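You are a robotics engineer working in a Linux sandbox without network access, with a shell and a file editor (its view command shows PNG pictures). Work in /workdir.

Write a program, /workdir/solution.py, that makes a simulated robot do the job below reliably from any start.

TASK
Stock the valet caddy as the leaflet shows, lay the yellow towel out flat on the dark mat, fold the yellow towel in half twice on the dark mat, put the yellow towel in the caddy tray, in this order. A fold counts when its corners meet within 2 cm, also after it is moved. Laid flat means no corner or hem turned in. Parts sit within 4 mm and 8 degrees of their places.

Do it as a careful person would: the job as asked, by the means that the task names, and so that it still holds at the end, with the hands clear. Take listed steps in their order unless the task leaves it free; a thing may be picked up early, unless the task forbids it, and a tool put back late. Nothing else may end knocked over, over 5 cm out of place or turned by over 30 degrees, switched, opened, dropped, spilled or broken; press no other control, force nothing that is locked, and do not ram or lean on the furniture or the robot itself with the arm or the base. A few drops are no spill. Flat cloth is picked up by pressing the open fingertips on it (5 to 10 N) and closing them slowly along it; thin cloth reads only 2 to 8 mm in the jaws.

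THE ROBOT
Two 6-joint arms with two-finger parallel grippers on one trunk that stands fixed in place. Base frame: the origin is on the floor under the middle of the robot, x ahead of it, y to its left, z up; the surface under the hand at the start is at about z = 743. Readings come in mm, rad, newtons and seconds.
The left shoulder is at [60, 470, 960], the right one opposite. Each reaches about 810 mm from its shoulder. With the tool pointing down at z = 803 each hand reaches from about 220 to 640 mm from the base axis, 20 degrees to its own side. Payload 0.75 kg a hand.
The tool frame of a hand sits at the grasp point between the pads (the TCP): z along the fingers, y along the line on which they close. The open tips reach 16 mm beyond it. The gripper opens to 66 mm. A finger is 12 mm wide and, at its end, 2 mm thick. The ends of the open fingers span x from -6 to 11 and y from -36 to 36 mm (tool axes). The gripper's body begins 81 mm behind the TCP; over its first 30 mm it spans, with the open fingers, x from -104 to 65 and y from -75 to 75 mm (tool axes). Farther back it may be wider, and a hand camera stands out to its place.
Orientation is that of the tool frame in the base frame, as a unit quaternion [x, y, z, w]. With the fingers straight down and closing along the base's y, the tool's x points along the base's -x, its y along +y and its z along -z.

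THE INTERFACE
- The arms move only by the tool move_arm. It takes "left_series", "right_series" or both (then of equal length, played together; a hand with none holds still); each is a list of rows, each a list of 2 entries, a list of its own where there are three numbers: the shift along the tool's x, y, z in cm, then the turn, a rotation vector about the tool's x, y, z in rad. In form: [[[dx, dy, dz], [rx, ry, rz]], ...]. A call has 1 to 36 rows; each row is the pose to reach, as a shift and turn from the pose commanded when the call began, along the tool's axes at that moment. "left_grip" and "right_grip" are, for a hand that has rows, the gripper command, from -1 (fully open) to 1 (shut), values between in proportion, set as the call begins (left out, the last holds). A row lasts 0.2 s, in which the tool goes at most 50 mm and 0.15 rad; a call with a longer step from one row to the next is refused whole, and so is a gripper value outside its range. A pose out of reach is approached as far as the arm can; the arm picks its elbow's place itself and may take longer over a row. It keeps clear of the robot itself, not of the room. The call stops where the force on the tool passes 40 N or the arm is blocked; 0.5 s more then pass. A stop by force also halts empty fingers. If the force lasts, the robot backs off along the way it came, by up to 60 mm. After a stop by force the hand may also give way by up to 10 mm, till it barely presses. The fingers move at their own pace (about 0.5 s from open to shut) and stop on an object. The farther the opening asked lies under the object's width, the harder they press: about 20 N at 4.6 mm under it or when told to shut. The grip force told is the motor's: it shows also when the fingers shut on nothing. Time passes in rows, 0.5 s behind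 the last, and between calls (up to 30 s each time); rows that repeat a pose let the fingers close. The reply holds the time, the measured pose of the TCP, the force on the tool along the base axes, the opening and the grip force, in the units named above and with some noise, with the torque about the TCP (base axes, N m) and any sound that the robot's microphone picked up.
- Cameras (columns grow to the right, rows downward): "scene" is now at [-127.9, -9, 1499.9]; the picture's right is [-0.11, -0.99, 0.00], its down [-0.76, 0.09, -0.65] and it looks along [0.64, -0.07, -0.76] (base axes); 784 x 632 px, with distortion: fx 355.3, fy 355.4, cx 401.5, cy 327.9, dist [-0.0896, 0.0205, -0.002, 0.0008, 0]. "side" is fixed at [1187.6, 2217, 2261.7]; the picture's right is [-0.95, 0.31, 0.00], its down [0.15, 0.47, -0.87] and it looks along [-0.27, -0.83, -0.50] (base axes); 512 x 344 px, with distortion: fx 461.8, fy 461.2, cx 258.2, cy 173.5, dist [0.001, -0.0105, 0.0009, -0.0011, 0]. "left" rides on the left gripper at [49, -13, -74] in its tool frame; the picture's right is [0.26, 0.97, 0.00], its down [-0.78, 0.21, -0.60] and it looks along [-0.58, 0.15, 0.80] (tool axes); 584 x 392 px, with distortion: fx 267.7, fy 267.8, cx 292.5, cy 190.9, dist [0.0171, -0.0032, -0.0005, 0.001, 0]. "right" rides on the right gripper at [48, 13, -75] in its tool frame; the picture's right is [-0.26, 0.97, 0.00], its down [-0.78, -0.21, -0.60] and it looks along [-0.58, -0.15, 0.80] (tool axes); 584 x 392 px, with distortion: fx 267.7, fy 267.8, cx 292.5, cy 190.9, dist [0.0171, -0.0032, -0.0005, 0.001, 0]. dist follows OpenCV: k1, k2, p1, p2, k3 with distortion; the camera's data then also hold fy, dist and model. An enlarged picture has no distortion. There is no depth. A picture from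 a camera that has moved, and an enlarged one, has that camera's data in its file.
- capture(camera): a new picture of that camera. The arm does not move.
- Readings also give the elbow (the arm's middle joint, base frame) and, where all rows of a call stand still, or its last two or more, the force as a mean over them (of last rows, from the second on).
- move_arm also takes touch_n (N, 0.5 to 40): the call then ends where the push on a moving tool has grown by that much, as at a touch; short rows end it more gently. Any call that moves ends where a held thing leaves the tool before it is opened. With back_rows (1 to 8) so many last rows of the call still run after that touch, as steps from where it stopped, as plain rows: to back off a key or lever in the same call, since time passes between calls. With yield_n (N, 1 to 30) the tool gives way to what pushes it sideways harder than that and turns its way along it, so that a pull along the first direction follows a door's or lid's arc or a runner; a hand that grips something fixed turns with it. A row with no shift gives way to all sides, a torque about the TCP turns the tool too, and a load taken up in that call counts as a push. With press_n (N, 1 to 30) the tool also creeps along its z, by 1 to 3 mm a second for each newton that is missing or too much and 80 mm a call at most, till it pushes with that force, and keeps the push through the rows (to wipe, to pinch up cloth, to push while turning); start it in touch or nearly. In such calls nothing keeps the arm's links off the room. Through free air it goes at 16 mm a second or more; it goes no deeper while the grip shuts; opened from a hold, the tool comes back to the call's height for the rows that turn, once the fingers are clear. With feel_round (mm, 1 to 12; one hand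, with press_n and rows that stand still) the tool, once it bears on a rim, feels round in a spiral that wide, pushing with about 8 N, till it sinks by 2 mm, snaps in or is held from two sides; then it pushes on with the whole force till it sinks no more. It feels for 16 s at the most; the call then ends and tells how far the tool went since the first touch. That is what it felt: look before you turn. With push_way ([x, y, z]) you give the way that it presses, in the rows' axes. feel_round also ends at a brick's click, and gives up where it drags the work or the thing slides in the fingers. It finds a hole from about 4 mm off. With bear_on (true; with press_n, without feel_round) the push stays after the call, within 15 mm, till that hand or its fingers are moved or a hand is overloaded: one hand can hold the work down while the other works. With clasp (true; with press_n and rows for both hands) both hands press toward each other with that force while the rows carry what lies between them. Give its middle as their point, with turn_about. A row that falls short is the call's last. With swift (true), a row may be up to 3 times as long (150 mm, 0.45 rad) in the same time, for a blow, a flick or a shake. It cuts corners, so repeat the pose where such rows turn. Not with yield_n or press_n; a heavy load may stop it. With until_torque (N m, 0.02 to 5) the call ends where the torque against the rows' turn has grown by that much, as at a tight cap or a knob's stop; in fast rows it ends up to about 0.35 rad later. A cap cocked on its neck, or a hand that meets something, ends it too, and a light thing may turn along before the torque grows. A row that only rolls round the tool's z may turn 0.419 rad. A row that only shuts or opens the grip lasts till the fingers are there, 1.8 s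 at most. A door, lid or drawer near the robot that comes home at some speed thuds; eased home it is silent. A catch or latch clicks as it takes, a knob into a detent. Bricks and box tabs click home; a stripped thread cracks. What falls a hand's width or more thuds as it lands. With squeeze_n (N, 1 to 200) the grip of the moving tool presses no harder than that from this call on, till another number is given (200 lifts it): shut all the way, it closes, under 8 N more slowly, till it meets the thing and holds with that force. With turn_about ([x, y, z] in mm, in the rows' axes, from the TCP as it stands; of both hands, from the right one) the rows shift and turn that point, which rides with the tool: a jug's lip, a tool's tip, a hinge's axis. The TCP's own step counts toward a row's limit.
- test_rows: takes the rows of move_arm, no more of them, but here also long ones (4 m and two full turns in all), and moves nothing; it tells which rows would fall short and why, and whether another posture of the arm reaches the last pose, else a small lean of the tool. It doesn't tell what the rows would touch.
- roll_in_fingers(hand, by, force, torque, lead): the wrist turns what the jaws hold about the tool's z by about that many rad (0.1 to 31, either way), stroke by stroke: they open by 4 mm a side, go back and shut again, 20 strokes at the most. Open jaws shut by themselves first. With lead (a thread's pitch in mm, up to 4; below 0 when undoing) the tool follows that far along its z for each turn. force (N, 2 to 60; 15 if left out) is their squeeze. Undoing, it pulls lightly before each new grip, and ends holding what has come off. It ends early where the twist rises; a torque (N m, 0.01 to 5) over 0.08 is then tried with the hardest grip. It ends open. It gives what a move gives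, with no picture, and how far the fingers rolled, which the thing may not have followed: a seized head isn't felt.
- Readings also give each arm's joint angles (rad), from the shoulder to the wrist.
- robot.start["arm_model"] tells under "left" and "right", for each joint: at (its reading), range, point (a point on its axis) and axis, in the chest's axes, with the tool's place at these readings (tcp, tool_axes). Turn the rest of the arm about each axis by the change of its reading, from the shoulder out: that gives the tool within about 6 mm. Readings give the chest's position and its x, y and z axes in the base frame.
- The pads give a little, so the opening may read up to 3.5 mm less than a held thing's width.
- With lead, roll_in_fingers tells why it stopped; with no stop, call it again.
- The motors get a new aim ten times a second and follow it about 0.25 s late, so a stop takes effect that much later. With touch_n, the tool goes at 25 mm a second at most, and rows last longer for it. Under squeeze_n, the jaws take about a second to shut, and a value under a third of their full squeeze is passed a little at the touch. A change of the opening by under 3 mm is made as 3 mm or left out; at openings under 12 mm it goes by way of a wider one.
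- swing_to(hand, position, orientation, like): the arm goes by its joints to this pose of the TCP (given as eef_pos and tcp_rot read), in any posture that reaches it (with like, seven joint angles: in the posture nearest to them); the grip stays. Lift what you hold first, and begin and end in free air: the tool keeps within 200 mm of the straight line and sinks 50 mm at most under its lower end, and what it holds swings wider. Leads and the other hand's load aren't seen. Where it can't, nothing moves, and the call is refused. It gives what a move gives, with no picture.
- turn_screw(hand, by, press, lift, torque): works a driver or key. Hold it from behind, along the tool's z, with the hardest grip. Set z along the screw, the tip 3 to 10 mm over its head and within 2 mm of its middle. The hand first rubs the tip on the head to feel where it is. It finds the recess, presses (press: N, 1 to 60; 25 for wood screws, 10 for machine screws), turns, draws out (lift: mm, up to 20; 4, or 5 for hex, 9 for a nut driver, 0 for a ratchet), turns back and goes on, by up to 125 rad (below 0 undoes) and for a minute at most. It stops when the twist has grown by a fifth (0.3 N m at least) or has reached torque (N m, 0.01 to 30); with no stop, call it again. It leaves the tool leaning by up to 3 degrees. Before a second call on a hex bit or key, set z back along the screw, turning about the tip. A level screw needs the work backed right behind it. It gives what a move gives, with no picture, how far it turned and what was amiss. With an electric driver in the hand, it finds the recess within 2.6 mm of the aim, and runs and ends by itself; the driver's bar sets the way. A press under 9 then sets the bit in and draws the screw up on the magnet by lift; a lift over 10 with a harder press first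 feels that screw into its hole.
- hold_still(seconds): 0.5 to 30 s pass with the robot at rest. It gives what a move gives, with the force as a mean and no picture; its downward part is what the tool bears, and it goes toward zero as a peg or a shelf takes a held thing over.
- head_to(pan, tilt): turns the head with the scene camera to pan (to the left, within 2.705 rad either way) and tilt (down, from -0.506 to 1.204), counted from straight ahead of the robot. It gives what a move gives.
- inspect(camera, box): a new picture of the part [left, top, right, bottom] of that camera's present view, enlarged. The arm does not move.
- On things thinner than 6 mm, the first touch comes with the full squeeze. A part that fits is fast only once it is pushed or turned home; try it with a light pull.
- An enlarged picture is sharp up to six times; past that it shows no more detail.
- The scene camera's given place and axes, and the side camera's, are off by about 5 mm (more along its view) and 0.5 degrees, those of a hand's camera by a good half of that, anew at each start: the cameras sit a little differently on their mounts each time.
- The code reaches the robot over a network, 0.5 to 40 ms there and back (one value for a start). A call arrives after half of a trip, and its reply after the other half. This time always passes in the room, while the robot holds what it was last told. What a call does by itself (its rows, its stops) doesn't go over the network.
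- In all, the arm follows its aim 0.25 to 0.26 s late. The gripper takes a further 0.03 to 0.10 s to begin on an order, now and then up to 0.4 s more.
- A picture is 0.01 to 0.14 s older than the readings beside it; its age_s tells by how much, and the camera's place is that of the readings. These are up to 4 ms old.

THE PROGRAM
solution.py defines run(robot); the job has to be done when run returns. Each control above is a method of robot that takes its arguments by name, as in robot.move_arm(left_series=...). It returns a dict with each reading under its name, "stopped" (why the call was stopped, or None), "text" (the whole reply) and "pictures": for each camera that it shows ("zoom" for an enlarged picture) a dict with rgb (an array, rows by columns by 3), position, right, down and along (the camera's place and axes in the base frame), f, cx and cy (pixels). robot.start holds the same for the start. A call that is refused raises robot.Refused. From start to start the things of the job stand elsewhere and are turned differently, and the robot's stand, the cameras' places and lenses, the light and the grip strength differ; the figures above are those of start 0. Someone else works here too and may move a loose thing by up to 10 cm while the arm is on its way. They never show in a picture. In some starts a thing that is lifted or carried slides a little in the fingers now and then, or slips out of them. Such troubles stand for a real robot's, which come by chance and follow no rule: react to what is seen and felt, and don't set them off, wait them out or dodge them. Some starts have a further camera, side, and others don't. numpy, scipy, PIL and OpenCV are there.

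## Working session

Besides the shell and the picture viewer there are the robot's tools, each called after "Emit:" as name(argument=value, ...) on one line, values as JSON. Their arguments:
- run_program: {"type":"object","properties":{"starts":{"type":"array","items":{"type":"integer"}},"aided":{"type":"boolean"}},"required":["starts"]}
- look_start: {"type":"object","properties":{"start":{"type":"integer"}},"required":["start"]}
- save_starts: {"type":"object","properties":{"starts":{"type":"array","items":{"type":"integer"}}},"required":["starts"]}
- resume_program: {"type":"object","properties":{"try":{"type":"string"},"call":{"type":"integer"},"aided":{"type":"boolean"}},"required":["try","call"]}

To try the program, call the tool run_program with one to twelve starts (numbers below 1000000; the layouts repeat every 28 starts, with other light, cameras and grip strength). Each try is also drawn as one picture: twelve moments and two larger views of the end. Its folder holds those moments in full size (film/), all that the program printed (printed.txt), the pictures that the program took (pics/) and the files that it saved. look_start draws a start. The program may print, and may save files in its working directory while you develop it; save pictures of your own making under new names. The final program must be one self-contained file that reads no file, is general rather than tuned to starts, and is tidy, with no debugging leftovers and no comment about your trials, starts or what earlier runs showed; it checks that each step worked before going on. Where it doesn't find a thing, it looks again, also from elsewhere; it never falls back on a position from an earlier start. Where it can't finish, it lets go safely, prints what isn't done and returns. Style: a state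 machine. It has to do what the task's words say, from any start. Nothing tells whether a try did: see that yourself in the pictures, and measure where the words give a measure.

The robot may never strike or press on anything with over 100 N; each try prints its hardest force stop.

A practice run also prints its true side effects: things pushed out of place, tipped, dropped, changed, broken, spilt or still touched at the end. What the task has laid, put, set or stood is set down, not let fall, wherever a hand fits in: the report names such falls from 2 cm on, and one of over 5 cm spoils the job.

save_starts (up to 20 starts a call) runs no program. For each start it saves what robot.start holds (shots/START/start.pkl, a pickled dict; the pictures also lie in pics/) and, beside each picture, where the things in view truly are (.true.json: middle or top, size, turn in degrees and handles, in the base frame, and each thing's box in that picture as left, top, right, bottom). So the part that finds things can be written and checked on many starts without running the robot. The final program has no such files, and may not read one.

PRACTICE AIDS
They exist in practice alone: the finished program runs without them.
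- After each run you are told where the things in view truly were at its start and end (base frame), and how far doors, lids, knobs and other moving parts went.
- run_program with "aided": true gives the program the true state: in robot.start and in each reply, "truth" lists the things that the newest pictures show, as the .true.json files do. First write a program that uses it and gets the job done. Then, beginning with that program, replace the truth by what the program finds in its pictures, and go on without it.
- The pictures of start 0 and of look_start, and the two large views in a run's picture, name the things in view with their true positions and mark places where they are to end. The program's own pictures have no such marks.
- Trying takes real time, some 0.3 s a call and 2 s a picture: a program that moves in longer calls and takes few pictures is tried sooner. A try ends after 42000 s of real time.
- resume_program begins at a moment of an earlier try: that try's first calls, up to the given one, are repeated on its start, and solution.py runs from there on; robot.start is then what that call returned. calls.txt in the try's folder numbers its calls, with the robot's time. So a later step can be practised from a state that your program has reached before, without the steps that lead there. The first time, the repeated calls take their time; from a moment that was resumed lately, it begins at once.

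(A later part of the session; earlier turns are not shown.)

```bash
cd /workdir; ls; wc -l src/*.py; cat src/70_cloth.py
```

```text
dev
exp
pics
runs
shots
solution.py
src
src_044
src_046
src_047
src_048
src_081
src_089
src_094
src_110
src_113
src_114
src_117
src_129
src_135
start0
view
    32 src/00_head.py
   183 src/10_geometry.py
   347 src/20_arm.py
   140 src/30_calibration.py
   293 src/40_kit.py
   239 src/50_handling.py
   237 src/60_towel.py
   360 src/70_cloth.py
   230 src/80_stock.py
   460 src/90_towel_job.py
    35 src/95_run.py
  2556 total
# ---------------------------------------------------------------- handling the towel

PINCH_OPENING = 44.0
SCOOP_OPENING = 38.0
DRAG_OPENING = 16.0
FLAP = 16.0             # the cloth that a pinch leaves beyond its outer fingertip
HEM_GRASP = 26.0        # so much of a hem is between the fingers that have scooped it up
HEM_INSET = 26.0        # and so far from its corner
END_GRASP = 30.0        # so much of the folded towel
STACK_GRASP = 54.0      # and of the twice folded one
STACK_DROP = 114.0      # which then hangs so far below the fingertips
LAYER = 1.9             # the cloth's thickness
DIPS = {0: -0.12, 1: 0.033, 2: 0.135, 4: 0.12}      # a hand's lean with one fingertip on so many layers
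PRESS = 6.0             # newtons
CREEP = 2.0             # a hand lands this much farther from its shoulder than it came down
TRAIL = 9.0             # a pressing hand ends a slide this far short
STILL = np.zeros(2)
AHEAD, LEFTWARD = np.eye(2)


def pinch_place(arm, middle, way, level, yaw, tilt=0.0, stroke=STILL, dip=0.0):
    """The place, with a yaw near the one given, at which the fingertips close along about a way
    on a point, and from which they can make a stroke. The hand leans along its heading by the
    tilt, or more, and along the way by the dip. None if out of reach."""
    azimuth = arm.azimuth(middle)
    yaws = azimuth + wrap(bearing(way) + np.array([0.5, -0.5]) * math.pi - azimuth)
    leans = sorted(np.arange(tilt or -0.35, 0.76, 0.05), key=abs)
    for square in sorted(yaws, key=lambda other: abs(other - yaw)):
        outward = np.sign(math.cos(square - azimuth))
        for askew, lean in itertools.product((0.0, 0.15, -0.15, 0.3, -0.3, 0.45, -0.45, 0.6, -0.6), leans):
            ahead = heading(square + askew)
            place = Place(np.zeros(3), square + askew, outward * lean * ahead + dip * (way @ across(ahead)) * across(ahead))
            place = standing_on(place, at(middle, level))
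            ends = [place, place.shifted(at(stroke, 0.0))]
            if (all(clearance(end, PINCH_OPENING, arm.obstacles) > 7 for end in ends)
                    and arm.reaches(*ends, place.shifted(at(6 * heading(azimuth), 25.0)))):
                return place
    return None


def standing_on(place, point):
    """A place shifted so that the fingertips stand on a point with their lower corners."""
    return place.with_tip(point + 8 * abs(place.axes[2, 0]) * UP)


def land(rig, arm):
    """Presses the fingertips down until they sink no more."""
    for _ in range(4):
        before = arm.place.tip[2]
        rig.press({arm: STILL}, PRESS, rows=6)
        trace('  pressed', arm.place.tip, arm.force)  # dev
        if arm.force[2] > 5 and (arm.place.tip[2] > before - 0.7 or arm.place.tip[2] < CLOTH_Z + 1):
            return


def hover(rig, places, opening, height=55.0):
    """Brings the hands over their places, unless they are there."""
    if not all(places.values()):
        raise Trouble("the towel is out of reach")
    if all(length(arm.place.tip[:2] - place.tip[:2]) < 25 and abs(arm.place.yaw - place.yaw) < 0.3 for arm, place in places.items()):
        return
    for arm in list(places) * (len(places) - 1):
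        rig.rest(arm)
    rig.go({arm: [arm.within_reach(stop) for stop in (arm.place.at_height(max(arm.place.point[2], HOVER_Z)),
                                                      place.at_height(HOVER_Z), place.shifted(height * UP))]
            for arm, place in places.items()}, opening=opening, pause=1)


def press_down(rig, arm, place, opening):
    """Brings the fingertips down on a place until they press there."""
    hover(rig, {arm: place}, opening)
    place = place.shifted(at(-CREEP * heading(arm.azimuth(place.tip)), 0.0))
    rig.go({arm: place.shifted(32 * UP)}, speed=60, opening=opening, pause=2)
    for height in (20, 10, 3):
        if arm.place.tip[2] > place.tip[2] + height + 3:
            rig.move({arm: arm.place.with_tip(place.tip + height * UP)}, speed=40, pause=2)
        trace('  down', arm.place.tip - place.tip, (arm.place.lean - place.lean) * 1000)  # dev
    land(rig, arm)


def close_on(rig, arm, sweep=STILL):
    """Closes the pressing fingertips along the cloth and eases off."""
    rig.press({arm: sweep}, PRESS, rows=7, opening=0.0, squeeze_n=16)
    trace('  pinched', arm.place.tip, arm.width)  # dev
    rig.go({arm: arm.place.shifted(10 * UP)}, speed=50)
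    jaws(rig, arm)  # dev


def has_cloth(arm):
    return 0.9 < arm.width < 20


def pinch(rig, arm, place, slide=STILL):
    """Pinches up the top layer of cloth, which it may first slide off those under it; tells
    whether it was caught."""
    press_down(rig, arm, place, PINCH_OPENING)
    if slide.any():
        rig.press({arm: slide + TRAIL * unit(slide)}, PRESS, rows=10)
    close_on(rig, arm)
    return has_cloth(arm)


def pinch_together(rig, places, opening):
    """Pinches the cloth up with both hands at once."""
    hover(rig, places, opening)
    for arm, place in places.items():
        press_down(rig, arm, place, opening)
    rig.press(dict.fromkeys(places, STILL), PRESS + 2, rows=4)
    trace('ERR landed', *[a.place.tip - p.tip for a, p in places.items()])  # dev
    rig.press(dict.fromkeys(places, STILL), PRESS + 2, rows=9, opening=0.0, squeeze_n=20)
    trace('ERR shut', *[a.place.tip - p.tip for a, p in places.items()], [a.width for a in places])  # dev
    if not all(map(has_cloth, places)):
        rig.press(dict.fromkeys(places, STILL), PRESS, rows=5, opening=opening)
        lift_off(rig, places)
        raise Trouble("the fingers did not catch the towel")


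def scoop_place(arm, held, inward, level, layers, yaw, tilt=0.0, grasp=HEM_GRASP, more_dip=0.0):
    """The place at which one fingertip stands on some layers of cloth and the other beside them."""
    middle = held - (grasp + SCOOP_OPENING - HEM_GRASP) / 2 * inward
    return pinch_place(arm, middle, inward, level + layers * LAYER / 2, yaw, tilt, held - middle,
                       dip=DIPS[layers] + more_dip)


def scoop(rig, arm, place, inward, grasp=HEM_GRASP):
    """Holds the cloth down with one fingertip while the other sweeps its edge up against it;
    returns the point that was held down."""
    press_down(rig, arm, place, grasp + SCOOP_OPENING - HEM_GRASP)
    way = unit(arm.place.axes[:2, 1] * (arm.place.axes[:2, 1] @ inward))
    held = arm.place.tip[:2] + arm.width / 2 * way
    more = 4.0
    if grasp == STACK_GRASP:    # by steps, lest the fingertip on top should shift the layers
        rig.press({arm: more * way}, PRESS, rows=3)
        for opening in np.arange(arm.width - 10, 14, -10):
            rig.press({arm: (5 + more) * way}, PRESS, rows=3, opening=opening)
            more = np.clip(0.7 * ((held - arm.place.tip[:2]) @ way - arm.width / 2), -3, 3)
    close_on(rig, arm, (arm.width / 2 + more) * way)
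    trace('  scooped', held, arm.place.tip[:2] - held, arm.width)  # dev
    return held


def lift_off(rig, arms):
    rig.move({arm: arm.within_reach(arm.place.shifted(60 * UP)) for arm in arms}, speed=70)


def drag_place(arm, point, yaw, room=32.0):
    """The most upright place, with a yaw near the one given, at which the fingertips press on a
    point and have some room to slide; None if there is none."""
    leans = sorted(plan_grid([-0.6, -0.6], [0.65, 0.65], 0.1).reshape(-1, 2), key=length)
    for lean, askew in itertools.product(leans, (0.0, 0.25, -0.25)):
        place = standing_on(Place(point, yaw + askew, lean), point)
        if (clearance(place, DRAG_OPENING, arm.obstacles) > 14
                and arm.reaches(place, place.shifted(at(room * heading(arm.azimuth(point)), 0.0)))):
            return place
    return None


class Drag:
    """Fingertips that press on the top layer of cloth and draw it along."""

    def __init__(self, rig, arm, place, opening=DRAG_OPENING):
        press_down(rig, arm, place, opening)
        self.rig, self.arm, self.command = rig, arm, arm.place.tip[:2]

    def __enter__(self):
        return self

    def __exit__(self, *_):
        """Takes the strain off first, so that the hand does not jump as it leaves the cloth."""
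        self._steer(self.spot + 0.3 * (self.command - self.spot))
        lift_off(self.rig, [self.arm])

    @property
    def spot(self):
        return self.arm.place.tip[:2]

    def _steer(self, command):
        shift, self.command = command - self.command, command
        self.rig.press({self.arm: shift}, PRESS, rows=4 + int(length(shift) / 12))

    def to(self, goal, tries=2):
        if clearance(self.arm.place.shifted(at(goal - self.spot, 0.0)), self.arm.width, self.arm.obstacles) < 1:
            raise Trouble(f"the {self.arm.name} hand has no room")
        self._steer(goal + 0.7 * TRAIL * unit(goal - self.spot))
        for _ in range(tries - 1):
            if length(goal - self.spot) > 2.5:
                self._steer(self.command + goal - self.spot)
        trace('  drag', goal - self.spot, 'lead', self.command - self.spot, self.arm.force)  # dev

    def edges(self, ways):
        """How far the towel reaches from the fingertips along some ways."""
        view = self.rig.look(self.arm)
        keep('pressing', view, tip=self.spot, outwards=ways)  # dev
        points = Outline([view], self.spot, 140).edge_points() - self.spot
        offsets = [(points @ way, np.abs(points @ across(way))) for way in ways]
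        edges = [out[(aside < 18) & (out > aside.clip(5))] for out, aside in offsets]
        if min(map(len, edges)) < 5:
            raise Trouble("the towel's edges are not to be seen")
        return np.array([np.median(edge) for edge in edges])


def over_corner(arm, corner, outwards, level):
    """The place at which to press near a corner with the camera above it."""
    inward, azimuth = -unit(outwards.sum(0)), arm.azimuth(corner)
    roll = np.clip(wrap(bearing(inward) - 0.26 * arm.side - azimuth), -2.6, 2.6)
    return drag_place(arm, at(corner + 60 * inward, level), azimuth + roll)


def match_edges(rig, arm, place, ways, overhang):
    """Draws the top layer over those under it till it stands out by an overhang along some ways.
    Only the outermost edge shows, so the layer is drawn in till the outline stays, which tells where
    the others end, and out till the outline comes along, which tells where it ends itself. Where
    it is to stand out, it is never drawn in. Returns the slack that it has gained."""
    spots, reaches = np.zeros((2, 0, len(ways)))
    with Drag(rig, arm, place) as drag:
        start = drag.spot
        for _ in range(9):
            spots, reaches = np.vstack([spots, ways @ (drag.spot - start)]), np.vstack([reaches, drag.edges(ways)])
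            trace('SWEEP', spots[-1], 'reach', reaches[-1], 'edge', (spots + reaches)[-1] - reaches[0], sweep_truth(ways))  # dev
            top_seen, under_seen = np.ptp(spots + reaches, axis=0) > 3, (np.ptp(reaches, axis=0) > 3) | (overhang > 0)
            matched = (spots + reaches).min(0) - reaches.min(0) + overhang
            if top_seen.all() and under_seen.all():
                drag.to(start + matched @ ways, tries=3)
                trace('SWEEP end', ways @ (drag.spot - start), matched, sweep_truth(ways))  # dev
                return spots.max(0) - matched
            drag.to(start + np.select([~under_seen, ~top_seen], [spots.min(0) - 7, spots.max(0) + 5], matched) @ ways)
    raise Trouble("the towel's corners lie too far apart")


def smooth(rig, arm, corner, outward, level):
    """Strokes a corner flat: one fingertip holds the cloth down while the other slides out over it."""
    stroke = (FULL_OPENING / 2 + TRAIL) * outward
    place = pinch_place(arm, corner - FULL_OPENING * outward, outward, level, arm.azimuth(corner), stroke=stroke, dip=0.04)
    press_down(rig, arm, place, 0.0)
    for opening in np.linspace(0, FULL_OPENING, 6)[1:]:
        rig.press({arm: stroke / 5}, PRESS, rows=3, opening=opening)
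        trace('  smooth', arm.place.tip - at(corner, 0.0), arm.width, arm.force)  # dev
    lift_off(rig, [arm])


def lead(rig, tracks, yaws=None, tilts=None, leans=None, speed=130.0, pause=1):
    """Takes the fingertips that hold the towel through points, turning the hands evenly to
    their last yaws, tilts and leans, and leaning them further only where their reach asks it."""
    tracks = {arm: np.vstack([arm.place.tip, points]) for arm, points in tracks.items()}
    legs = np.max([length(np.diff(points, axis=0)) for points in tracks.values()], 0) + 1e-3
    marks = np.r_[0, np.cumsum(legs)]
    stops = np.concatenate([np.linspace(a, b, math.ceil((b - a) / (0.2 * speed)) + 1)[1:]
                            for a, b in zip(marks, marks[1:])])
    paths = {arm: [] for arm in tracks}
    for arm, points in tracks.items():
        start, tilt, lean = arm.place, (tilts or {}).get(arm, 0.0), (leans or {}).get(arm, STILL)
        turn, extra = (yaws or {}).get(arm, start.yaw) - start.yaw, start.lean - tilt * heading(start.yaw)
        for share in stops / marks[-1]:
            tip = np.array([np.interp(share * marks[-1], marks, column) for column in points.T])
            yaw = start.yaw + share * turn
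            place = Place(tip, yaw, tilt * heading(yaw) + (1 - share) * extra + share * lean).with_tip(tip)
            paths[arm].append(arm.within_reach(place).with_tip(tip))
        if min(clearance(place, arm.width, arm.obstacles) for place in paths[arm]) < -3:
            raise Trouble(f"the {arm.name} hand has no room")
    rig.go(paths, speed=1.5 * speed, pause=pause)
    if any(arm.width < 0.5 for arm in tracks):
        raise Trouble("the towel slipped out of the fingers")


def unpinch(rig, outwards):
    """Lands the pinches, which hang low over the bench, backward so that their flaps trail
    outward; then opens the pressing fingers, which draws the pinched loops flat again."""
    paths = {}
    for arm, way in outwards.items():
        here = arm.place
        spot = here.tip[:2] - 10 * way
        place = pinch_place(arm, spot, across(heading(here.yaw)), CLOTH_Z + 6, here.yaw, stroke=40 * way)
        paths[arm] = place if place and abs(place.yaw - here.yaw) < 1 else here.with_tip(at(spot, CLOTH_Z + 6))
    rig.go(paths, speed=50, pause=1)
    for arm in outwards:
        land(rig, arm)
    for opening, slide in ((0.0, 18), (16.0, 9), (32.0, 9), (PINCH_OPENING + 6, 9)):
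        rig.press({arm: slide * way for arm, way in outwards.items()}, PRESS, rows=4, opening=opening)
        trace('  unpinch', *[arm.place.tip for arm in outwards])  # dev
    lift_off(rig, outwards)


def let_lie(rig, outwards, opening=SCOOP_OPENING):
    """Opens the hands and draws each up and outward off the towel."""
    rig.stay(list(outwards), 3, opening=opening)
    rig.go({arm: arm.within_reach(arm.place.shifted(at(20 * way, 45.0))) for arm, way in outwards.items()}, speed=60)


def unroll(rig, ends, way):
    """Lets go of a hem that is laid last, and brushes its curl out along the way."""
    stroke = at((HEM_GRASP + 9) * way, 0.0)
    places = {arm: arm.within_reach(arm.place.with_tip(end + stroke)) for arm, end in ends.items()}
    for share in (0.0, 0.0, 0.3, 0.65, 1.0):
        if share == 0.3:
            rig.stay(list(ends), 3, opening=18.0)
        rig.go({arm: places[arm].with_tip(end + share * stroke) for arm, end in ends.items()}, speed=35, pause=1)
    lift_off(rig, ends)


def span(rig):
    return float(length(rig.left.place.tip - rig.right.place.tip))


def between_hands(rig):
    return (rig.left.place.tip[:2] + rig.right.place.tip[:2]) / 2


def abreast(rig, middles, width, way=LEFTWARD):
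    """Tracks for both hands, a width apart about the middles, the left one along the way."""
    return {arm: np.asarray(middles) + arm.side * width / 2 * at(way, 0.0) for arm in rig.arms}


def hoist(rig, inward, goal, turn, tilts=None):
    """Lifts a hem that both hands hold till the towel hangs free, and turns it on the way to
    a point; returns how far apart the hands are."""
    width, way = span(rig) - 1, bearing(rig.left.place.tip - rig.right.place.tip)
    lifted = at(between_hands(rig) + 50 * inward, goal[2])
    lead(rig, abreast(rig, [lifted], width, heading(way)), tilts=tilts, speed=110)
    shares = np.linspace(0, 1, 7)[1:]
    lead(rig, abreast(rig, lifted + shares[:, None] * (goal - lifted), width, heading(way + shares * turn)),
         {arm: arm.place.yaw + turn for arm in rig.arms}, tilts, speed=100, pause=3)
    return width


def stretch(rig, most):
    """Draws the right hand away from the left till the towel between them is just taut."""
    left, right = rig.arms
    way, pulls = unit(right.place.tip - left.place.tip), []
    while span(rig) < most:
        rig.go({right: right.within_reach(right.place.shifted(8 * way))}, speed=40, pause=1)
        pulls.append((left.force - right.force) @ way / 2)
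        trace('  stretch', span(rig), pulls[-1])  # dev
        if pulls[-1] > min(pulls) + 3.0:
            break
    return span(rig) - 6


def laying(end, way, drop, last_height):
    """The track along a way on which cloth that hangs by the drop below the fingertips is drawn
    out flat. It lands at a shallow slope and never gets slack, lest its low hem should curl."""
    curve = [(drop + 55, drop + 15), (0.79 * drop + 12, 0.91 * drop), (0.46 * drop + 10, 0.68 * drop),
             (0.19 * drop + 8, 0.4 * drop), (0.06 * drop + 6, 0.21 * drop), (0.0, last_height)]
    track = np.array([at(end - back * way, MAT_Z + height) for back, height in curve])
    track[:, 0] = track[:, 0].clip(DECK_X + 52, min(640, 745 + end[1]))
    return track


def skimming(end, way, drop):
    """The like for cloth that hangs double: it lands at a shallow slope, so that both hems trail."""
    curve = [(-30, drop + 25), (-30, drop + 8), (65, drop - 28), (0.8 * drop, 0.45 * drop), (drop, 12.0)]
    return np.array([at(end + (run - drop) * way, MAT_Z + height) for run, height in curve])


def over_rim(end, way):
    """The track along a way on which the folded towel is drawn into the tray. It comes in low, so that
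    the tray's wall brushes its corners back."""
    curve = [(-56, STACK_DROP - 14), (25, STACK_DROP - 22), (48, 68), (68, 48), (80, 22), (98, 5), (128, -7)]
    return np.array([at(end + (run - curve[-1][0]) * way, RIM_Z + height) for run, height in curve])
```

```bash
cd /workdir; cat src/90_towel_job.py; cat src/95_run.py
```

```text
EASY_REACH = np.array([428.0, 0.0])         # both hands reach the near and far hem of a towel that lies here
FOLDING = [(190, 170), (146, 110), (118, 92)]    # the fingertips' way: short of the other end, and height
OVERLAP = np.array([0.0, 0.0])              # a corner is laid so far beyond the one under it, as the layers creep
RIDGE_OPENING = 50.0
STRIP = np.tile([WHOLE, HALF], 2)
ASIDE = 0.52                                # the left hand's tilt that makes room for the right


class Job(Stocking):
    """The further states, which spread, fold and stow the towel."""

    def __init__(self, robot):
        super().__init__(robot)
        self.towel = None       # its outline as last seen
        self.left_at = None     # where it was last put down
        self.shunned = None     # a point at which it has no corner to be taken
        self.layered = False    # whether its corners may lie on one another
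        self.turns = {}         # for each hand that holds a corner, the yaw at which to lay it
        self.lip = False        # whether its far hem was left standing up
        self.inset = HEM_INSET  # how far from its corners that hem was held
        self.drawn = None       # the way along which it was drawn into the tray
        self.spreads = 0        # how often it has been spread since it was opened out

    def free_near(self, spot, room=SIDE / 2 + 92):
        """The point nearest to a spot that leaves some room between itself and the stocked caddy."""
        return np.array([spot[0], max([spot[1]] + [foot[1] + room for _, foot in self.standing()])])

    def on_mat_near(self, spot):
        """The like, for the middle of the towel when it is to lie wholly on the mat."""
        play = MAT_HALF - SIDE / 2 - [9, 12]
        return np.clip(self.free_near(spot), self.mat.origin - play, self.mat.origin + play)

    def on_mat(self, outline):
        return bool(np.all(np.abs(self.mat.local(outline.border)) < MAT_HALF + 2 * FRINGE))

    def seek_towel(self):
        spots = [self.left_at] * (self.left_at is not None) + list(self.mat.world([[100, 370], [0, 0], [0, -400]]))
        for spot in spots:
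            self.towel = scan(self.rig, self.rig.arms, spot, 430 if self.towel else 330)
            if len(self.towel.border):
                self.left_at = self.towel.middle
                return self.towel
        raise Trouble("the towel is not to be seen")

    def find_towel(self):
        """Looks at the towel and decides what it needs next."""
        for arm in self.rig.arms:
            arm.obstacles = self.standing()
        outline, lipped, self.lip = self.seek_towel(), self.lip, False
        towel('scan')  # dev
        if abs(outline.box()[0].yaw) > 0.5 or not outline.measures(WHOLE, 90, 25, 90):
            return State.DRAW_OUT
        ready = outline.is_flat() and abs(outline.box()[0].yaw) < 0.2 and self.on_mat(outline)
        if ready and (self.spreads > 1 or not lipped):
            return State.FOLD_ONCE
        if lipped and outline.measures(WHOLE, 32, 12, 24):
            return State.TURN_BACK
        return State.SPREAD if outline.flaw(*NEAR_HEM) < 40 and self.spreads < 4 else State.DRAW_OUT

    def corner_pinch(self, arm, corner, inward, along, turn, laid_yaw, slide=STILL):
        """The place at which to pinch near a corner, so that the hand has about the laid yaw
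        once it has made a turn."""
        middle = corner + (FLAP + PINCH_OPENING / 2) * inward + HEM_INSET * along
        return pinch_place(arm, middle, inward, self.level_at(middle) + 1.5, laid_yaw - turn, stroke=slide)

    def draw_out(self):
        """Hangs the towel from its best corner and draws it out along the bench."""
        rig, (left, right) = self.rig, self.rig.arms
        inner, scale = (self.towel.middle, 40) if self.shunned is None else (self.shunned, 8)
        for corner in sorted(self.towel.corners(), key=lambda corner: corner.flaw - length(corner.point - inner) / scale):
            along, inward = sorted(corner.ways, key=lambda way: way @ across(corner.inward))
            turn = wrap(-math.pi / 4 - bearing(inward))
            slides = [-45 * along - 25 * inward, -45 * along, -70 * inward] * self.layered + [STILL]
            pinches = ((self.corner_pinch(left, corner.point, inward, along, turn, -0.7 * math.pi, slide), slide) for slide in slides)
            place, slide = next(((place, slide) for place, slide in pinches if place), (None, None))
            if place:
                break
        else:
            return self.fetch()
        trace('corner', corner.point, corner.flaw, corner.parts, place.yaw, turn, 'slide', slide)  # dev
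        rig.rest(right)
        self.shunned = place.tip[:2]
        if not pinch(rig, left, place, slide):
            raise Trouble("the fingers did not catch the towel")
        drop = math.sqrt(2) * SIDE - 40
        start = np.array([max(self.mat.origin[0] - 120, 325), max(self.mat.origin[1] - 170, -160)])
        yaw = min(place.yaw + turn + 2 * math.pi * np.arange(-1, 2), key=lambda yaw: abs(yaw + 0.7))
        self.left_at, self.shunned, self.spreads = np.array([start[0], 180.0]), None, 0
        lead(rig, {left: [at(place.tip[:2] + 50 * corner.inward, MAT_Z + drop + 25)]}, speed=160)
        lead(rig, {left: [at(start, MAT_Z + drop + 25)]}, {left: yaw}, pause=4)
        lead(rig, {left: [[start[0], y, MAT_Z + z] for y, z in ((start[1] + 100, drop - 40), (290, 50), (350, 25))]})
        towel('kite')  # dev
        return State.DOUBLE

    def fetch(self):
        """Brings a towel whose corners the left hand does not reach to the middle."""
        rig, outline = self.rig, self.towel
        points = outline.border + 35 * unit(outline.middle - outline.border)
        arm = min(rig.arms, key=lambda arm: length(outline.middle - arm.shoulder[:2]))
        middle = min([outline.middle, *points], key=lambda point: max(length(point - arm.shoulder[:2]), 580))
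        rig.rest(rig.other(arm))
        places = [pinch_place(arm, middle, across(heading(yaw)), CLOTH_Z + 8, yaw)
                  for yaw in arm.azimuth(middle) + np.arange(-2.4, 2.5, 0.4)]
        if not pinch(rig, arm, max(filter(None, places), default=None,
                                   key=lambda place: clearance(place, PINCH_OPENING, self.standing()))):
            raise Trouble("the fingers did not catch the towel")
        self.lay_down([arm])
        return State.FIND_TOWEL

    def double(self):
        """Takes the towel's trailing corner with the other hand and lays the towel down
        doubled, so that a corner next to the first one stands out on top."""
        rig, (left, right) = self.rig, self.rig.arms
        held = left.place.tip[:2]
        outline = glance(rig, right, held - 1.15 * SIDE * LEFTWARD)
        tip = outline.border[length(outline.border - held).argmax()]
        near = outline.border[length(outline.border - tip) < 80]
        inward = unit(unit(near - tip).sum(0))
        trace('tip', tip, length(tip - held), inward, [(c.point, c.flaw) for c in outline.corners()[:1]])  # dev
        self.layered = bool(length(tip - held) < 1.05 * SIDE)
        if self.layered:
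            raise Trouble("the towel is not held by a corner")
        for middle, way in ((tip + 56 * inward - 13 * across(inward), inward), (tip + 35 * inward, across(inward))):
            if pinch(rig, right, pinch_place(right, middle, way, self.level_at(middle) + 1.5, 0.3)):
                break
        else:
            raise Trouble("the fingers did not catch the towel")
        drop, width = 0.72 * SIDE, span(rig) - 2
        end = np.array([DECK_X + drop + 125, max(self.mat.origin[1] + 55, -90)])
        track = laying(end, AHEAD, drop + 10, 24.0)
        lifted = at(between_hands(rig) - 50 * LEFTWARD, track[0, 2])
        self.left_at = end - 80 * AHEAD
        lead(rig, abreast(rig, [lifted, track[0] + [45, 10, 0]], width),
             {right: right.place.yaw + wrap(math.pi / 2 - bearing(inward))})
        width = stretch(rig, 365.0)
        lead(rig, abreast(rig, track[:1], width), pause=3)
        towel('hang1')  # dev
        lead(rig, abreast(rig, track[1:], width), speed=110)
        unpinch(rig, {right: -LEFTWARD})
        towel('triangle')  # dev
        return State.TAKE_SECOND

    def take_second(self):
        """Takes the corner next to the one that the left hand holds."""
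        rig, (left, right) = self.rig, self.rig.arms
        held = left.place.tip[:2]
        outline = glance(rig, right, held - [0.65 * SIDE, 0.65 * SIDE])
        corners = [corner for corner in outline.corners() if 0.72 < length(corner.point - held) / SIDE < 1.06]
        trace('second', [(c.point, c.flaw, length(c.point - held)) for c in corners[:2]])  # dev
        if not corners or corners[0].flaw > 8:
            raise Trouble("no second corner of the towel stands out")
        corner = corners[0]
        along, inward = sorted(corner.ways, key=lambda way: -way @ (held - corner.point))
        turn = -bearing(inward)
        place, laid_yaw = self.corner_pinch(right, corner.point, inward, along, turn, math.pi / 2), left.place.yaw + math.pi / 4
        if length(corner.point - held) < 270:
            lead(rig, {left: [left.place.tip + 10 * UP]}, tilts={left: 0.5}, speed=10)
        if not pinch(rig, right, place):
            raise Trouble("the fingers did not catch the towel")
        self.turns = {left: laid_yaw, right: place.yaw + turn}
        return State.OPEN_OUT

    def open_out(self):
        """Lifts the towel by the two corners and lays it out toward the robot."""
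        rig, middle = self.rig, self.on_mat_near(EASY_REACH)
        track = laying(middle - (SIDE / 2 - 52) * AHEAD, -AHEAD, SIDE - 44, 28.0)
        top, width = track[0, 2], min(span(rig), SIDE - 2 * HEM_INSET - 20)
        way = unit((rig.left.place.tip - rig.right.place.tip)[:2])
        self.left_at = middle
        lead(rig, abreast(rig, [at(between_hands(rig) + 60 * AHEAD, top)], width, way))
        lead(rig, abreast(rig, [at(middle, top)], width), self.turns)
        width = stretch(rig, SIDE - HEM_INSET)
        lead(rig, abreast(rig, track[:1], width), pause=4)
        lead(rig, abreast(rig, track[1:], width + 4), leans=dict.fromkeys(rig.arms, -0.45 * AHEAD), speed=110)
        towel('laid2'); trace('span', span(rig), width)  # dev
        unpinch(rig, {arm: -AHEAD + 0.2 * arm.side * LEFTWARD for arm in rig.arms})
        return State.FIND_TOWEL

    def turn_over(self, hem, depths, middle, last_height, pitch):
        """Takes a hem with one fingertip of each hand standing so deep within it, the first depth
        that catches it, and lays the towel out around a middle with that hem on the other side.
        Returns where the fingertips are to let go."""
        rig, way, grasps = self.rig, AHEAD if hem == NEAR_HEM else -AHEAD, []
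        corners, inward = self.towel.hem(*hem)
        spots = {arm: corner + FRINGE * inward + self.inset * unit(other - corner)
                 for arm, corner, other in zip(rig.arms, corners, corners[::-1])}

        def place(arm, depth):
            held = spots[arm] + depth * inward
            return scoop_place(arm, held, np.sign(depth) * inward, self.level_at(held), int(depth > 0), -arm.side * math.pi / 2)

        hover(rig, {arm: place(arm, depths[0]) for arm in rig.arms}, SCOOP_OPENING)
        for arm in rig.arms:
            for depth in depths:
                scoop(rig, arm, place(arm, depth), np.sign(depth) * inward)
                trace('ERR hem', arm.name, depth, arm.width)  # dev
                if has_cloth(arm):
                    grasps.append(max(depth, FLAP))
                    break
            else:
                raise Trouble("the fingers did not catch the towel's hem")
        self.left_at = middle
        track = laying(middle + (SIDE / 2 - min(grasps)) * way, way, SIDE - min(grasps), last_height)
        width = hoist(rig, inward, at([EASY_REACH[0], middle[1]], track[0, 2] + 15), wrap(bearing(way) - bearing(inward)))
        if hem == FAR_HEM:
            width = stretch(rig, SIDE - self.inset) + 3
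        lead(rig, abreast(rig, track[:1], width), pause=4)
        towel('hang'); trace('ERR tips', rig.left.place.tip, rig.right.place.tip)  # dev
        lead(rig, abreast(rig, track[1:], width), leans=dict.fromkeys(rig.arms, -pitch * way), speed=110)
        towel('laid')  # dev
        return abreast(rig, at(track[-1], CLOTH_Z + 5), width)

    def spread(self):
        """Turns the towel over by its near hem, so that what was tucked under comes to lie on top.
        The scooped hem keeps a crease and is left standing up as a lip."""
        self.spreads += 1
        self.inset = 22.0 + min(self.towel.raggedness(NEAR_HEM, 60) / 2, 18)
        middle = self.on_mat_near(EASY_REACH).clip([0, -25], [413, 25])
        unroll(self.rig, self.turn_over(NEAR_HEM, [HEM_GRASP], middle, 10.0, 0.0), AHEAD)
        self.lip = True
        return State.FIND_TOWEL

    def turn_back(self):
        """Turns the towel over onto the mat by the lip, which bends the crease out of it."""
        middle = self.on_mat_near(EASY_REACH + [12, 0])
        room = middle[0] - SIDE / 2 - DECK_X
        self.turn_over(FAR_HEM, [-8.0, HEM_GRASP], middle, 25.0, 0.3 if room > 110 else 0.05)
        let_lie(self.rig, dict.fromkeys(self.rig.arms, -AHEAD), 20.0)
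        return State.FIND_TOWEL

    def fold_once(self):
        """Pinches the towel up along its middle, so that its halves fall together, and lays it
        down with its ends near and far and its open side to the right."""
        rig, corners = self.rig, self.towel.quad()
        near_end = max(DECK_X + 105, self.mat.origin[0] - MAT_HALF[0] + 25)
        end = self.free_near([near_end + SIDE / 2, max(-40, self.mat.origin[1] - 50)], 244.0).clip(None, [math.inf, 0])
        sides = corners[:2].mean(0), corners[2:].mean(0)
        line = unit(sides[0] - sides[1])
        c = towel('before'); Dev.before = c; trace('ERR true', corners.mean(0) - c[:, :2].mean(0))  # dev
        pinch_together(rig, {arm: pinch_place(arm, side - arm.side * 50 * line, across(line), CLOTH_Z, -math.pi / 2)
                             for arm, side in zip(rig.arms, sides)}, RIDGE_OPENING)
        track, tilts = skimming(end, LEFTWARD, SIDE / 2 - 14), {rig.left: 0.25}
        self.left_at, self.shunned, self.layered = end - SIDE / 6 * LEFTWARD, end, True
        width = hoist(rig, STILL, at(end - 60 * LEFTWARD, track[0, 2] + 10), wrap(math.pi - bearing(line)), tilts)
        lead(rig, abreast(rig, track[:1], width, -AHEAD), tilts=tilts, speed=80, pause=3)
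        towel('hung'); trace('ERR end', end, rig.left.place.tip, rig.right.place.tip); jaws(rig, rig.left); jaws(rig, rig.right)  # dev
        lead(rig, abreast(rig, track[1:], width, -AHEAD), tilts=tilts, speed=80)
        towel('fold1')  # dev
        let_lie(rig, dict.fromkeys(rig.arms, 0.5 * LEFTWARD))
        self.withdraw()
        return State.MATCH_ONCE

    def match_once(self):
        """Lays the upper half's edge on the lower half's at both ends. Slack would push it out
        again, and is therefore drawn round the crease."""
        rig, arm, level = self.rig, self.rig.right, MAT_Z + 2 * LAYER
        rig.rest(rig.left)
        trace('FOLD turned', fold_dist(towel('turned')))  # dev
        if not self.seek_towel().measures(STRIP, 45, 25, 35):
            raise Trouble("the first fold is not even")
        rig.rest(rig.left)
        for number in (NEAR_RIGHT, FAR_RIGHT):
            corner, outwards = self.towel.corner(number)
            side, end = sorted(outwards, key=lambda way: way @ LEFTWARD)
            slack = match_edges(rig, arm, over_corner(arm, corner, outwards, level), side[None], 0.0)[0]
            towel('swept')  # dev
            by_crease = drag_place(arm, at(corner - 60 * end - (SIDE / 2 - 40) * side, level), arm.place.yaw, slack)
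            if slack > 8 and by_crease:
                with Drag(rig, arm, by_crease) as drag:
                    drag.to(drag.spot - (slack - 2) * side, tries=3)
                trace('VARIANT slack', round(slack)); towel('matched')  # dev
        if not self.seek_towel().measures(STRIP, 25, 25, 30):
            raise Trouble("the first fold is not even")
        return State.FOLD_AGAIN

    def take_end(self):
        """Scoops up both layers of the folded towel's near end; returns how far each hand holds it
        from its corner, inward and to the left."""
        rig, (left, right), offsets = self.rig, self.rig.arms, {}
        corners, inward = self.towel.hem(*NEAR_HEM)
        corners = dict(zip(rig.arms, corners))

        def place(arm, attempt=0):
            inset, tilt, more_dip = (-20, ASIDE, 0.05) if arm is left else (24, 0.0, 0.0)
            grasp = END_GRASP + 4 * attempt
            held = corners[arm] + (FRINGE + grasp) * inward + inset * across(inward)
            return scoop_place(arm, held, inward, MAT_Z, 2, -math.pi / 2, tilt, grasp, more_dip + 0.03 * attempt)

        hover(rig, {arm: place(arm) for arm in rig.arms}, SCOOP_OPENING)
        for arm, least, most in ((right, 2.3, 8.5), (left, 1.2, 20.0)):
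            for attempt in range(3):
                held = scoop(rig, arm, place(arm, attempt), inward, END_GRASP + 4 * attempt)
                trace('ERR scooped', arm.name, arm.width)  # dev
                if least < arm.width < most:
                    break
            if not has_cloth(arm):
                raise Trouble("the fingers did not catch the towel's end")
            offsets[arm] = Frame(corners[arm], bearing(inward)).local(held)
        return offsets

    def fold_again(self):
        """Lifts the near end and draws it back till the far one is in easy reach; then lays it on that one."""
        rig, (left, right), corners = self.rig, self.rig.arms, self.towel.quad()
        way = unit(np.array([1, -1, -1, 1]) @ corners)
        offsets = self.take_end()
        width, line = 0.99 * span(rig), unit((left.place.tip - right.place.tip)[:2])
        ahead = max(EASY_REACH[0], self.mat.origin[0] - 42) - between_hands(rig)[0]
        far_end = Frame(between_hands(rig) + ahead * way, bearing(way))
        track = [at(far_end.world([-back, 0]), MAT_Z + height) for back, height in [(ahead - 10, 70)] + FOLDING]
        self.left_at, self.shunned = far_end.world([-SIDE / 4, 0]), far_end.world([-SIDE / 2, SIDE / 4])
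        towel('held'); trace('ERR held', *offsets.values(), [arm.width for arm in rig.arms])  # dev
        lead(rig, abreast(rig, track[:2], width, line), tilts={left: ASIDE}, speed=90, pause=2)
        towel('pulled')  # dev
        guess = far_end.world([25, -width / 2 - offsets[right][1]])
        for tilt, stops in ((-0.22, track[2:]), (-0.36, [track[-1] - at(15 * across(way), 0.0)])):
            lead(rig, abreast(rig, stops, width, line), tilts={left: ASIDE, right: tilt}, speed=90, pause=3)
            view = rig.look(right)
            under = Outline([view], guess, 200).corner_near(guess, [-way, across(way)])
            keep('lower', view, guess=guess, side=-1); trace('ERR lower', guess, under)  # dev
            if under is not None:
                break
        else:
            raise Trouble("the towel's far end is not to be seen")
        spot = Frame(under, far_end.yaw).world(offsets[right] * [-1, 1] + OVERLAP)
        ends = {arm: at(spot + shift, MAT_Z + 4 * LAYER + 7)
                for arm, shift in ((right, 0), (left, (offsets[right] - offsets[left])[0] * way + width * across(way)))}
        yaw = far_end.yaw - math.pi / 2
        shy = 0.13 * (clearance(Place(np.zeros(3), yaw).with_tip(ends[right]), SCOOP_OPENING, right.obstacles) < 6)
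        lead(rig, {arm: [end + at(-75 * way, 58.0), end + at(-45 * way, 30.0), end + 6 * UP] for arm, end in ends.items()},
             dict.fromkeys(ends, yaw), {left: ASIDE + shy, right: shy}, {right: -0.6 * way}, speed=70, pause=2)
        for _ in range(2):
            rig.go({arm: arm.place.with_tip(end) for arm, end in ends.items()}, speed=30, pause=2)
        towel('placed'); trace('ERR tips', *[arm.place.tip - end for arm, end in ends.items()])  # dev
        let_lie(rig, dict.fromkeys(ends, way))
        self.withdraw()
        return State.MATCH_AGAIN

    def match_again(self):
        """Strokes the top corner flat and lays it on the others."""
        rig, level = self.rig, MAT_Z + 4 * LAYER
        if not self.seek_towel().measures(HALF, 35, 35, 40) or self.towel.seam() > 0.22:
            raise Trouble("the second fold is not even")
        trace('FRAME', self.towel.box()[0].yaw); trace('FOLD rough', fold_dist(towel('rough')))  # dev
        rig.rest(rig.left)
        corner, outwards = self.towel.corner(FAR_RIGHT)
        smooth(rig, rig.right, corner, unit([2, 1] @ outwards), level)
        towel('smoothed')  # dev
        even = self.seek_towel().measures(HALF, 30, 25, 30)
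        trace('FRAME', self.towel.box()[0].yaw); trace('FOLD2', fold_dist(towel('fold2')))  # dev
        if not even:
            raise Trouble("the second fold is not even")
        return State.STOW

    def withdraw(self):
        """Raises both hands and parts them."""
        self.rig.go({arm: arm.within_reach(arm.place.at_height(HOVER_Z).shifted([-20, 90 * arm.side, 0]))
                     for arm in self.rig.arms})

    def stowings(self, held, inward):
        """The ways to take the folded towel at a point and draw it over a rim squarely into the tray,
        the best first: the hand's first and last place and the way in which it goes to the last."""
        arm, packet = self.rig.right, Frame(self.towel.quad().mean(0), bearing(inward) - math.pi / 2)
        for quarters, roll in itertools.product((2, 3, 1), (-math.pi / 2, math.pi / 2)):
            grip = scoop_place(arm, held, inward, MAT_Z, 4, roll, grasp=STACK_GRASP)
            laid = Frame(self.caddy.world(TRAY_MIDDLE), self.caddy.yaw + quarters * math.pi / 2)
            end, way = laid.world(packet.local(held) - [0, 11]), -across(heading(laid.yaw))
            corners_hidden = abs(wrap(laid.yaw - 2.1 - arm.azimuth(end))) > 2.5
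            if grip is None or corners_hidden or over_rim(end, way)[0, 0] < DECK_X + 45:
                continue
            yaw = arm.azimuth(end) + wrap(grip.yaw + laid.yaw - packet.yaw - arm.azimuth(end))
            last = Place(np.zeros(3), yaw, grip.tilt * heading(yaw)).with_tip(at(end, TRAY_Z + 14))
            gap = min(clearance(place, SCOOP_OPENING, arm.obstacles) for place in (last, last.shifted(at(10 * way, 20.0))))
            if gap > 5 and abs(yaw - arm.azimuth(end)) < 2.2 and arm.reaches(last, last.shifted(at(25 * way, 30.0))):
                trace('LAID', quarters, roll, laid.yaw - packet.yaw + self.towel.box()[0].yaw, 0)  # dev
                yield grip, last, way

    def stow(self):
        """Takes the folded towel by the crease that wraps all its layers and draws it over the rim into the tray."""
        rig, arm = self.rig, self.rig.right
        rig.rest(rig.left)
        self.locate_caddy()
        corners, inward = self.towel.hem(*NEAR_HEM)
        place, last, way = next(self.stowings(np.mean(corners, 0) + STACK_GRASP * inward, inward), [None] * 3)
        if place is None:
            raise Trouble("the folded towel or the tray is out of reach")
        held = scoop(rig, arm, place, inward, STACK_GRASP)
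        if not has_cloth(arm):
            raise Trouble("the fingers did not catch the folded towel")
        trace('FOLD held', fold_dist(towel('held3')), arm.width, place.tilt)  # dev
        drop, tilts, self.drawn = STACK_DROP, {arm: place.tilt}, way
        track = over_rim(last.tip[:2], way)
        high = HOLE_Z + BOTTLE.height + drop + 45
        self.left_at, self.shunned = self.caddy.world(TRAY_MIDDLE), track[-1, :2] - SIDE / 4 * across(way)
        lead(rig, {arm: [at(held + 20 * inward, MAT_Z + 0.5 * drop), at(held + 0.6 * drop * inward, MAT_Z + drop),
                         at(held + 0.6 * drop * inward, high)]}, tilts=tilts, speed=90)
        lead(rig, {arm: [at(track[0], high)]}, {arm: last.yaw}, tilts, speed=100)
        lead(rig, {arm: track[:1]}, tilts=tilts, pause=3)
        lead(rig, {arm: track[1:]}, tilts=tilts, speed=70)
        trace('FOLD in', fold_dist(towel('in'))); jaws(rig, arm)  # dev
        let_lie(rig, {arm: 0.6 * way})
        return State.CHECK_TRAY

    def check_tray(self):
        """Lays the top corner, which creeps as the towel is moved, on the others again."""
        rig, arm = self.rig, self.rig.right
        self.towel = scan(rig, [arm], self.left_at, 330)
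        c = towel('tray'); trace('TRAY', self.caddy.local(self.towel.middle) - TRAY_MIDDLE, fold_dist(c))  # dev
        if self.towel.measures(HALF, 45, 35, 50):
            number = length(self.towel.quad() - self.shunned).argmax()
            corner, outwards = self.towel.corner(number)
            overhang = np.where(outwards @ self.drawn < -0.5, 5.0, -3.0)
            match_edges(rig, arm, over_corner(arm, corner, outwards, TRAY_Z + 4 * LAYER), outwards, overhang)
            self.towel = scan(rig, [arm], self.left_at, 330)
            trace('FINAL', fold_dist(towel('tidied')))  # dev
        if not self.towel.measures(HALF, 45, 35, 50):
            raise Trouble("the towel does not lie folded in the tray")
        rig.rest(arm)
        return State.DONE

    def lay_down(self, holders):
        """Puts down the towel, however it hangs from the hands, where both reach it."""
        rig = self.rig
        if len(holders) == 2 and span(rig) < 200:
            rig.stay([holders.pop()], 3, opening=SCOOP_OPENING)
        for arm in set(rig.arms) - set(holders):
            rig.rest(arm)
        drop = SIDE if len(holders) == 2 else 1.3 * SIDE
        yaws = {arm: np.clip(arm.place.yaw, *arm.azimuth(EASY_REACH) + np.array([-2.0, 2.0])) for arm in holders}
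        width = min(span(rig), SIDE - 2 * HEM_INSET) * (len(holders) - 1)
        track = np.array([at(EASY_REACH + [x, 0], MAT_Z + z) for x, z in ((170, drop + 30), (150, 0.8 * drop), (-110, 15))])
        self.left_at, self.shunned = EASY_REACH, track[-1, :2]
        lead(rig, {arm: [at(arm.place.tip, track[0, 2]), *abreast(rig, track, width)[arm]] for arm in holders}, yaws)
        let_lie(rig, {arm: -AHEAD for arm in holders})

    def let_go(self):
        """Puts down whatever the hands hold."""
        super().let_go()
        holders = [arm for arm in self.rig.arms if has_cloth(arm)]
        if any(arm.place.tip[2] > MAT_Z + 45 for arm in holders):
            self.lay_down(holders)
        elif holders:
            self.shunned = holders[0].place.tip[:2]
            let_lie(self.rig, {arm: STILL for arm in holders})

    def recover(self):
        """Lets go with care; failing that, lowers the hands that hold the towel where they are and opens them."""
        for _ in range(2):
            with suppress(Trouble):
                return self.let_go()
        for arm in self.rig.arms:
            if not arm.load:
                with suppress(Trouble):
                    self.rig.move({arm: arm.within_reach(arm.place.at_height(min(arm.place.point[2], HOVER_Z)))}, speed=60)
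                with suppress(Trouble):
                    self.rig.stay([arm], 3, opening=SCOOP_OPENING)

    def stand_clear(self):
        for arm in self.rig.arms:
            with suppress(Trouble):
                self.rig.rest(arm)


PATIENCE = 5000.0       # seconds after which the towel is not begun anew
MOST_FAILURES = 6       # of any one state of the stocking
TASKS = {State.CHECK_STOCK: "stock the caddy", State.TURN_BACK: "lay the towel out flat",
         State.MATCH_AGAIN: "fold it twice", State.CHECK_TRAY: "put it in the tray"}       # by their last states
SETBACKS = (Trouble, ValueError, IndexError, cv2.error)     # the others come of a picture that makes no sense


def after_setback(job, state):
    """The state with which to go on once one has failed; None if it is time to give up."""
    job.failures[state] += 1
    if state >= State.FIND_TOWEL:
        return State.FIND_TOWEL if job.failures[state] < 4 * MOST_FAILURES else None
    if job.failures[state] >= MOST_FAILURES:
        return None
    return State.FIND_CADDY if state >= State.HAND_OVER else state


def run(robot):
    job, state = Job(robot), State.CALIBRATE
    while state is not State.DONE:
        watch(job, state)  # dev
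        try:
            following = getattr(job, state.name.lower())()
        except SETBACKS as setback:
            print(f"{state.name}: {setback}")
            blame(setback)  # dev
            job.recover()
            following = after_setback(job, state)
        if following is None or (following is State.DRAW_OUT and job.rig.time > PATIENCE):
            print("Not done:", "; ".join(task for last, task in TASKS.items() if last >= state))
            break
        state = following
    job.stand_clear()
```

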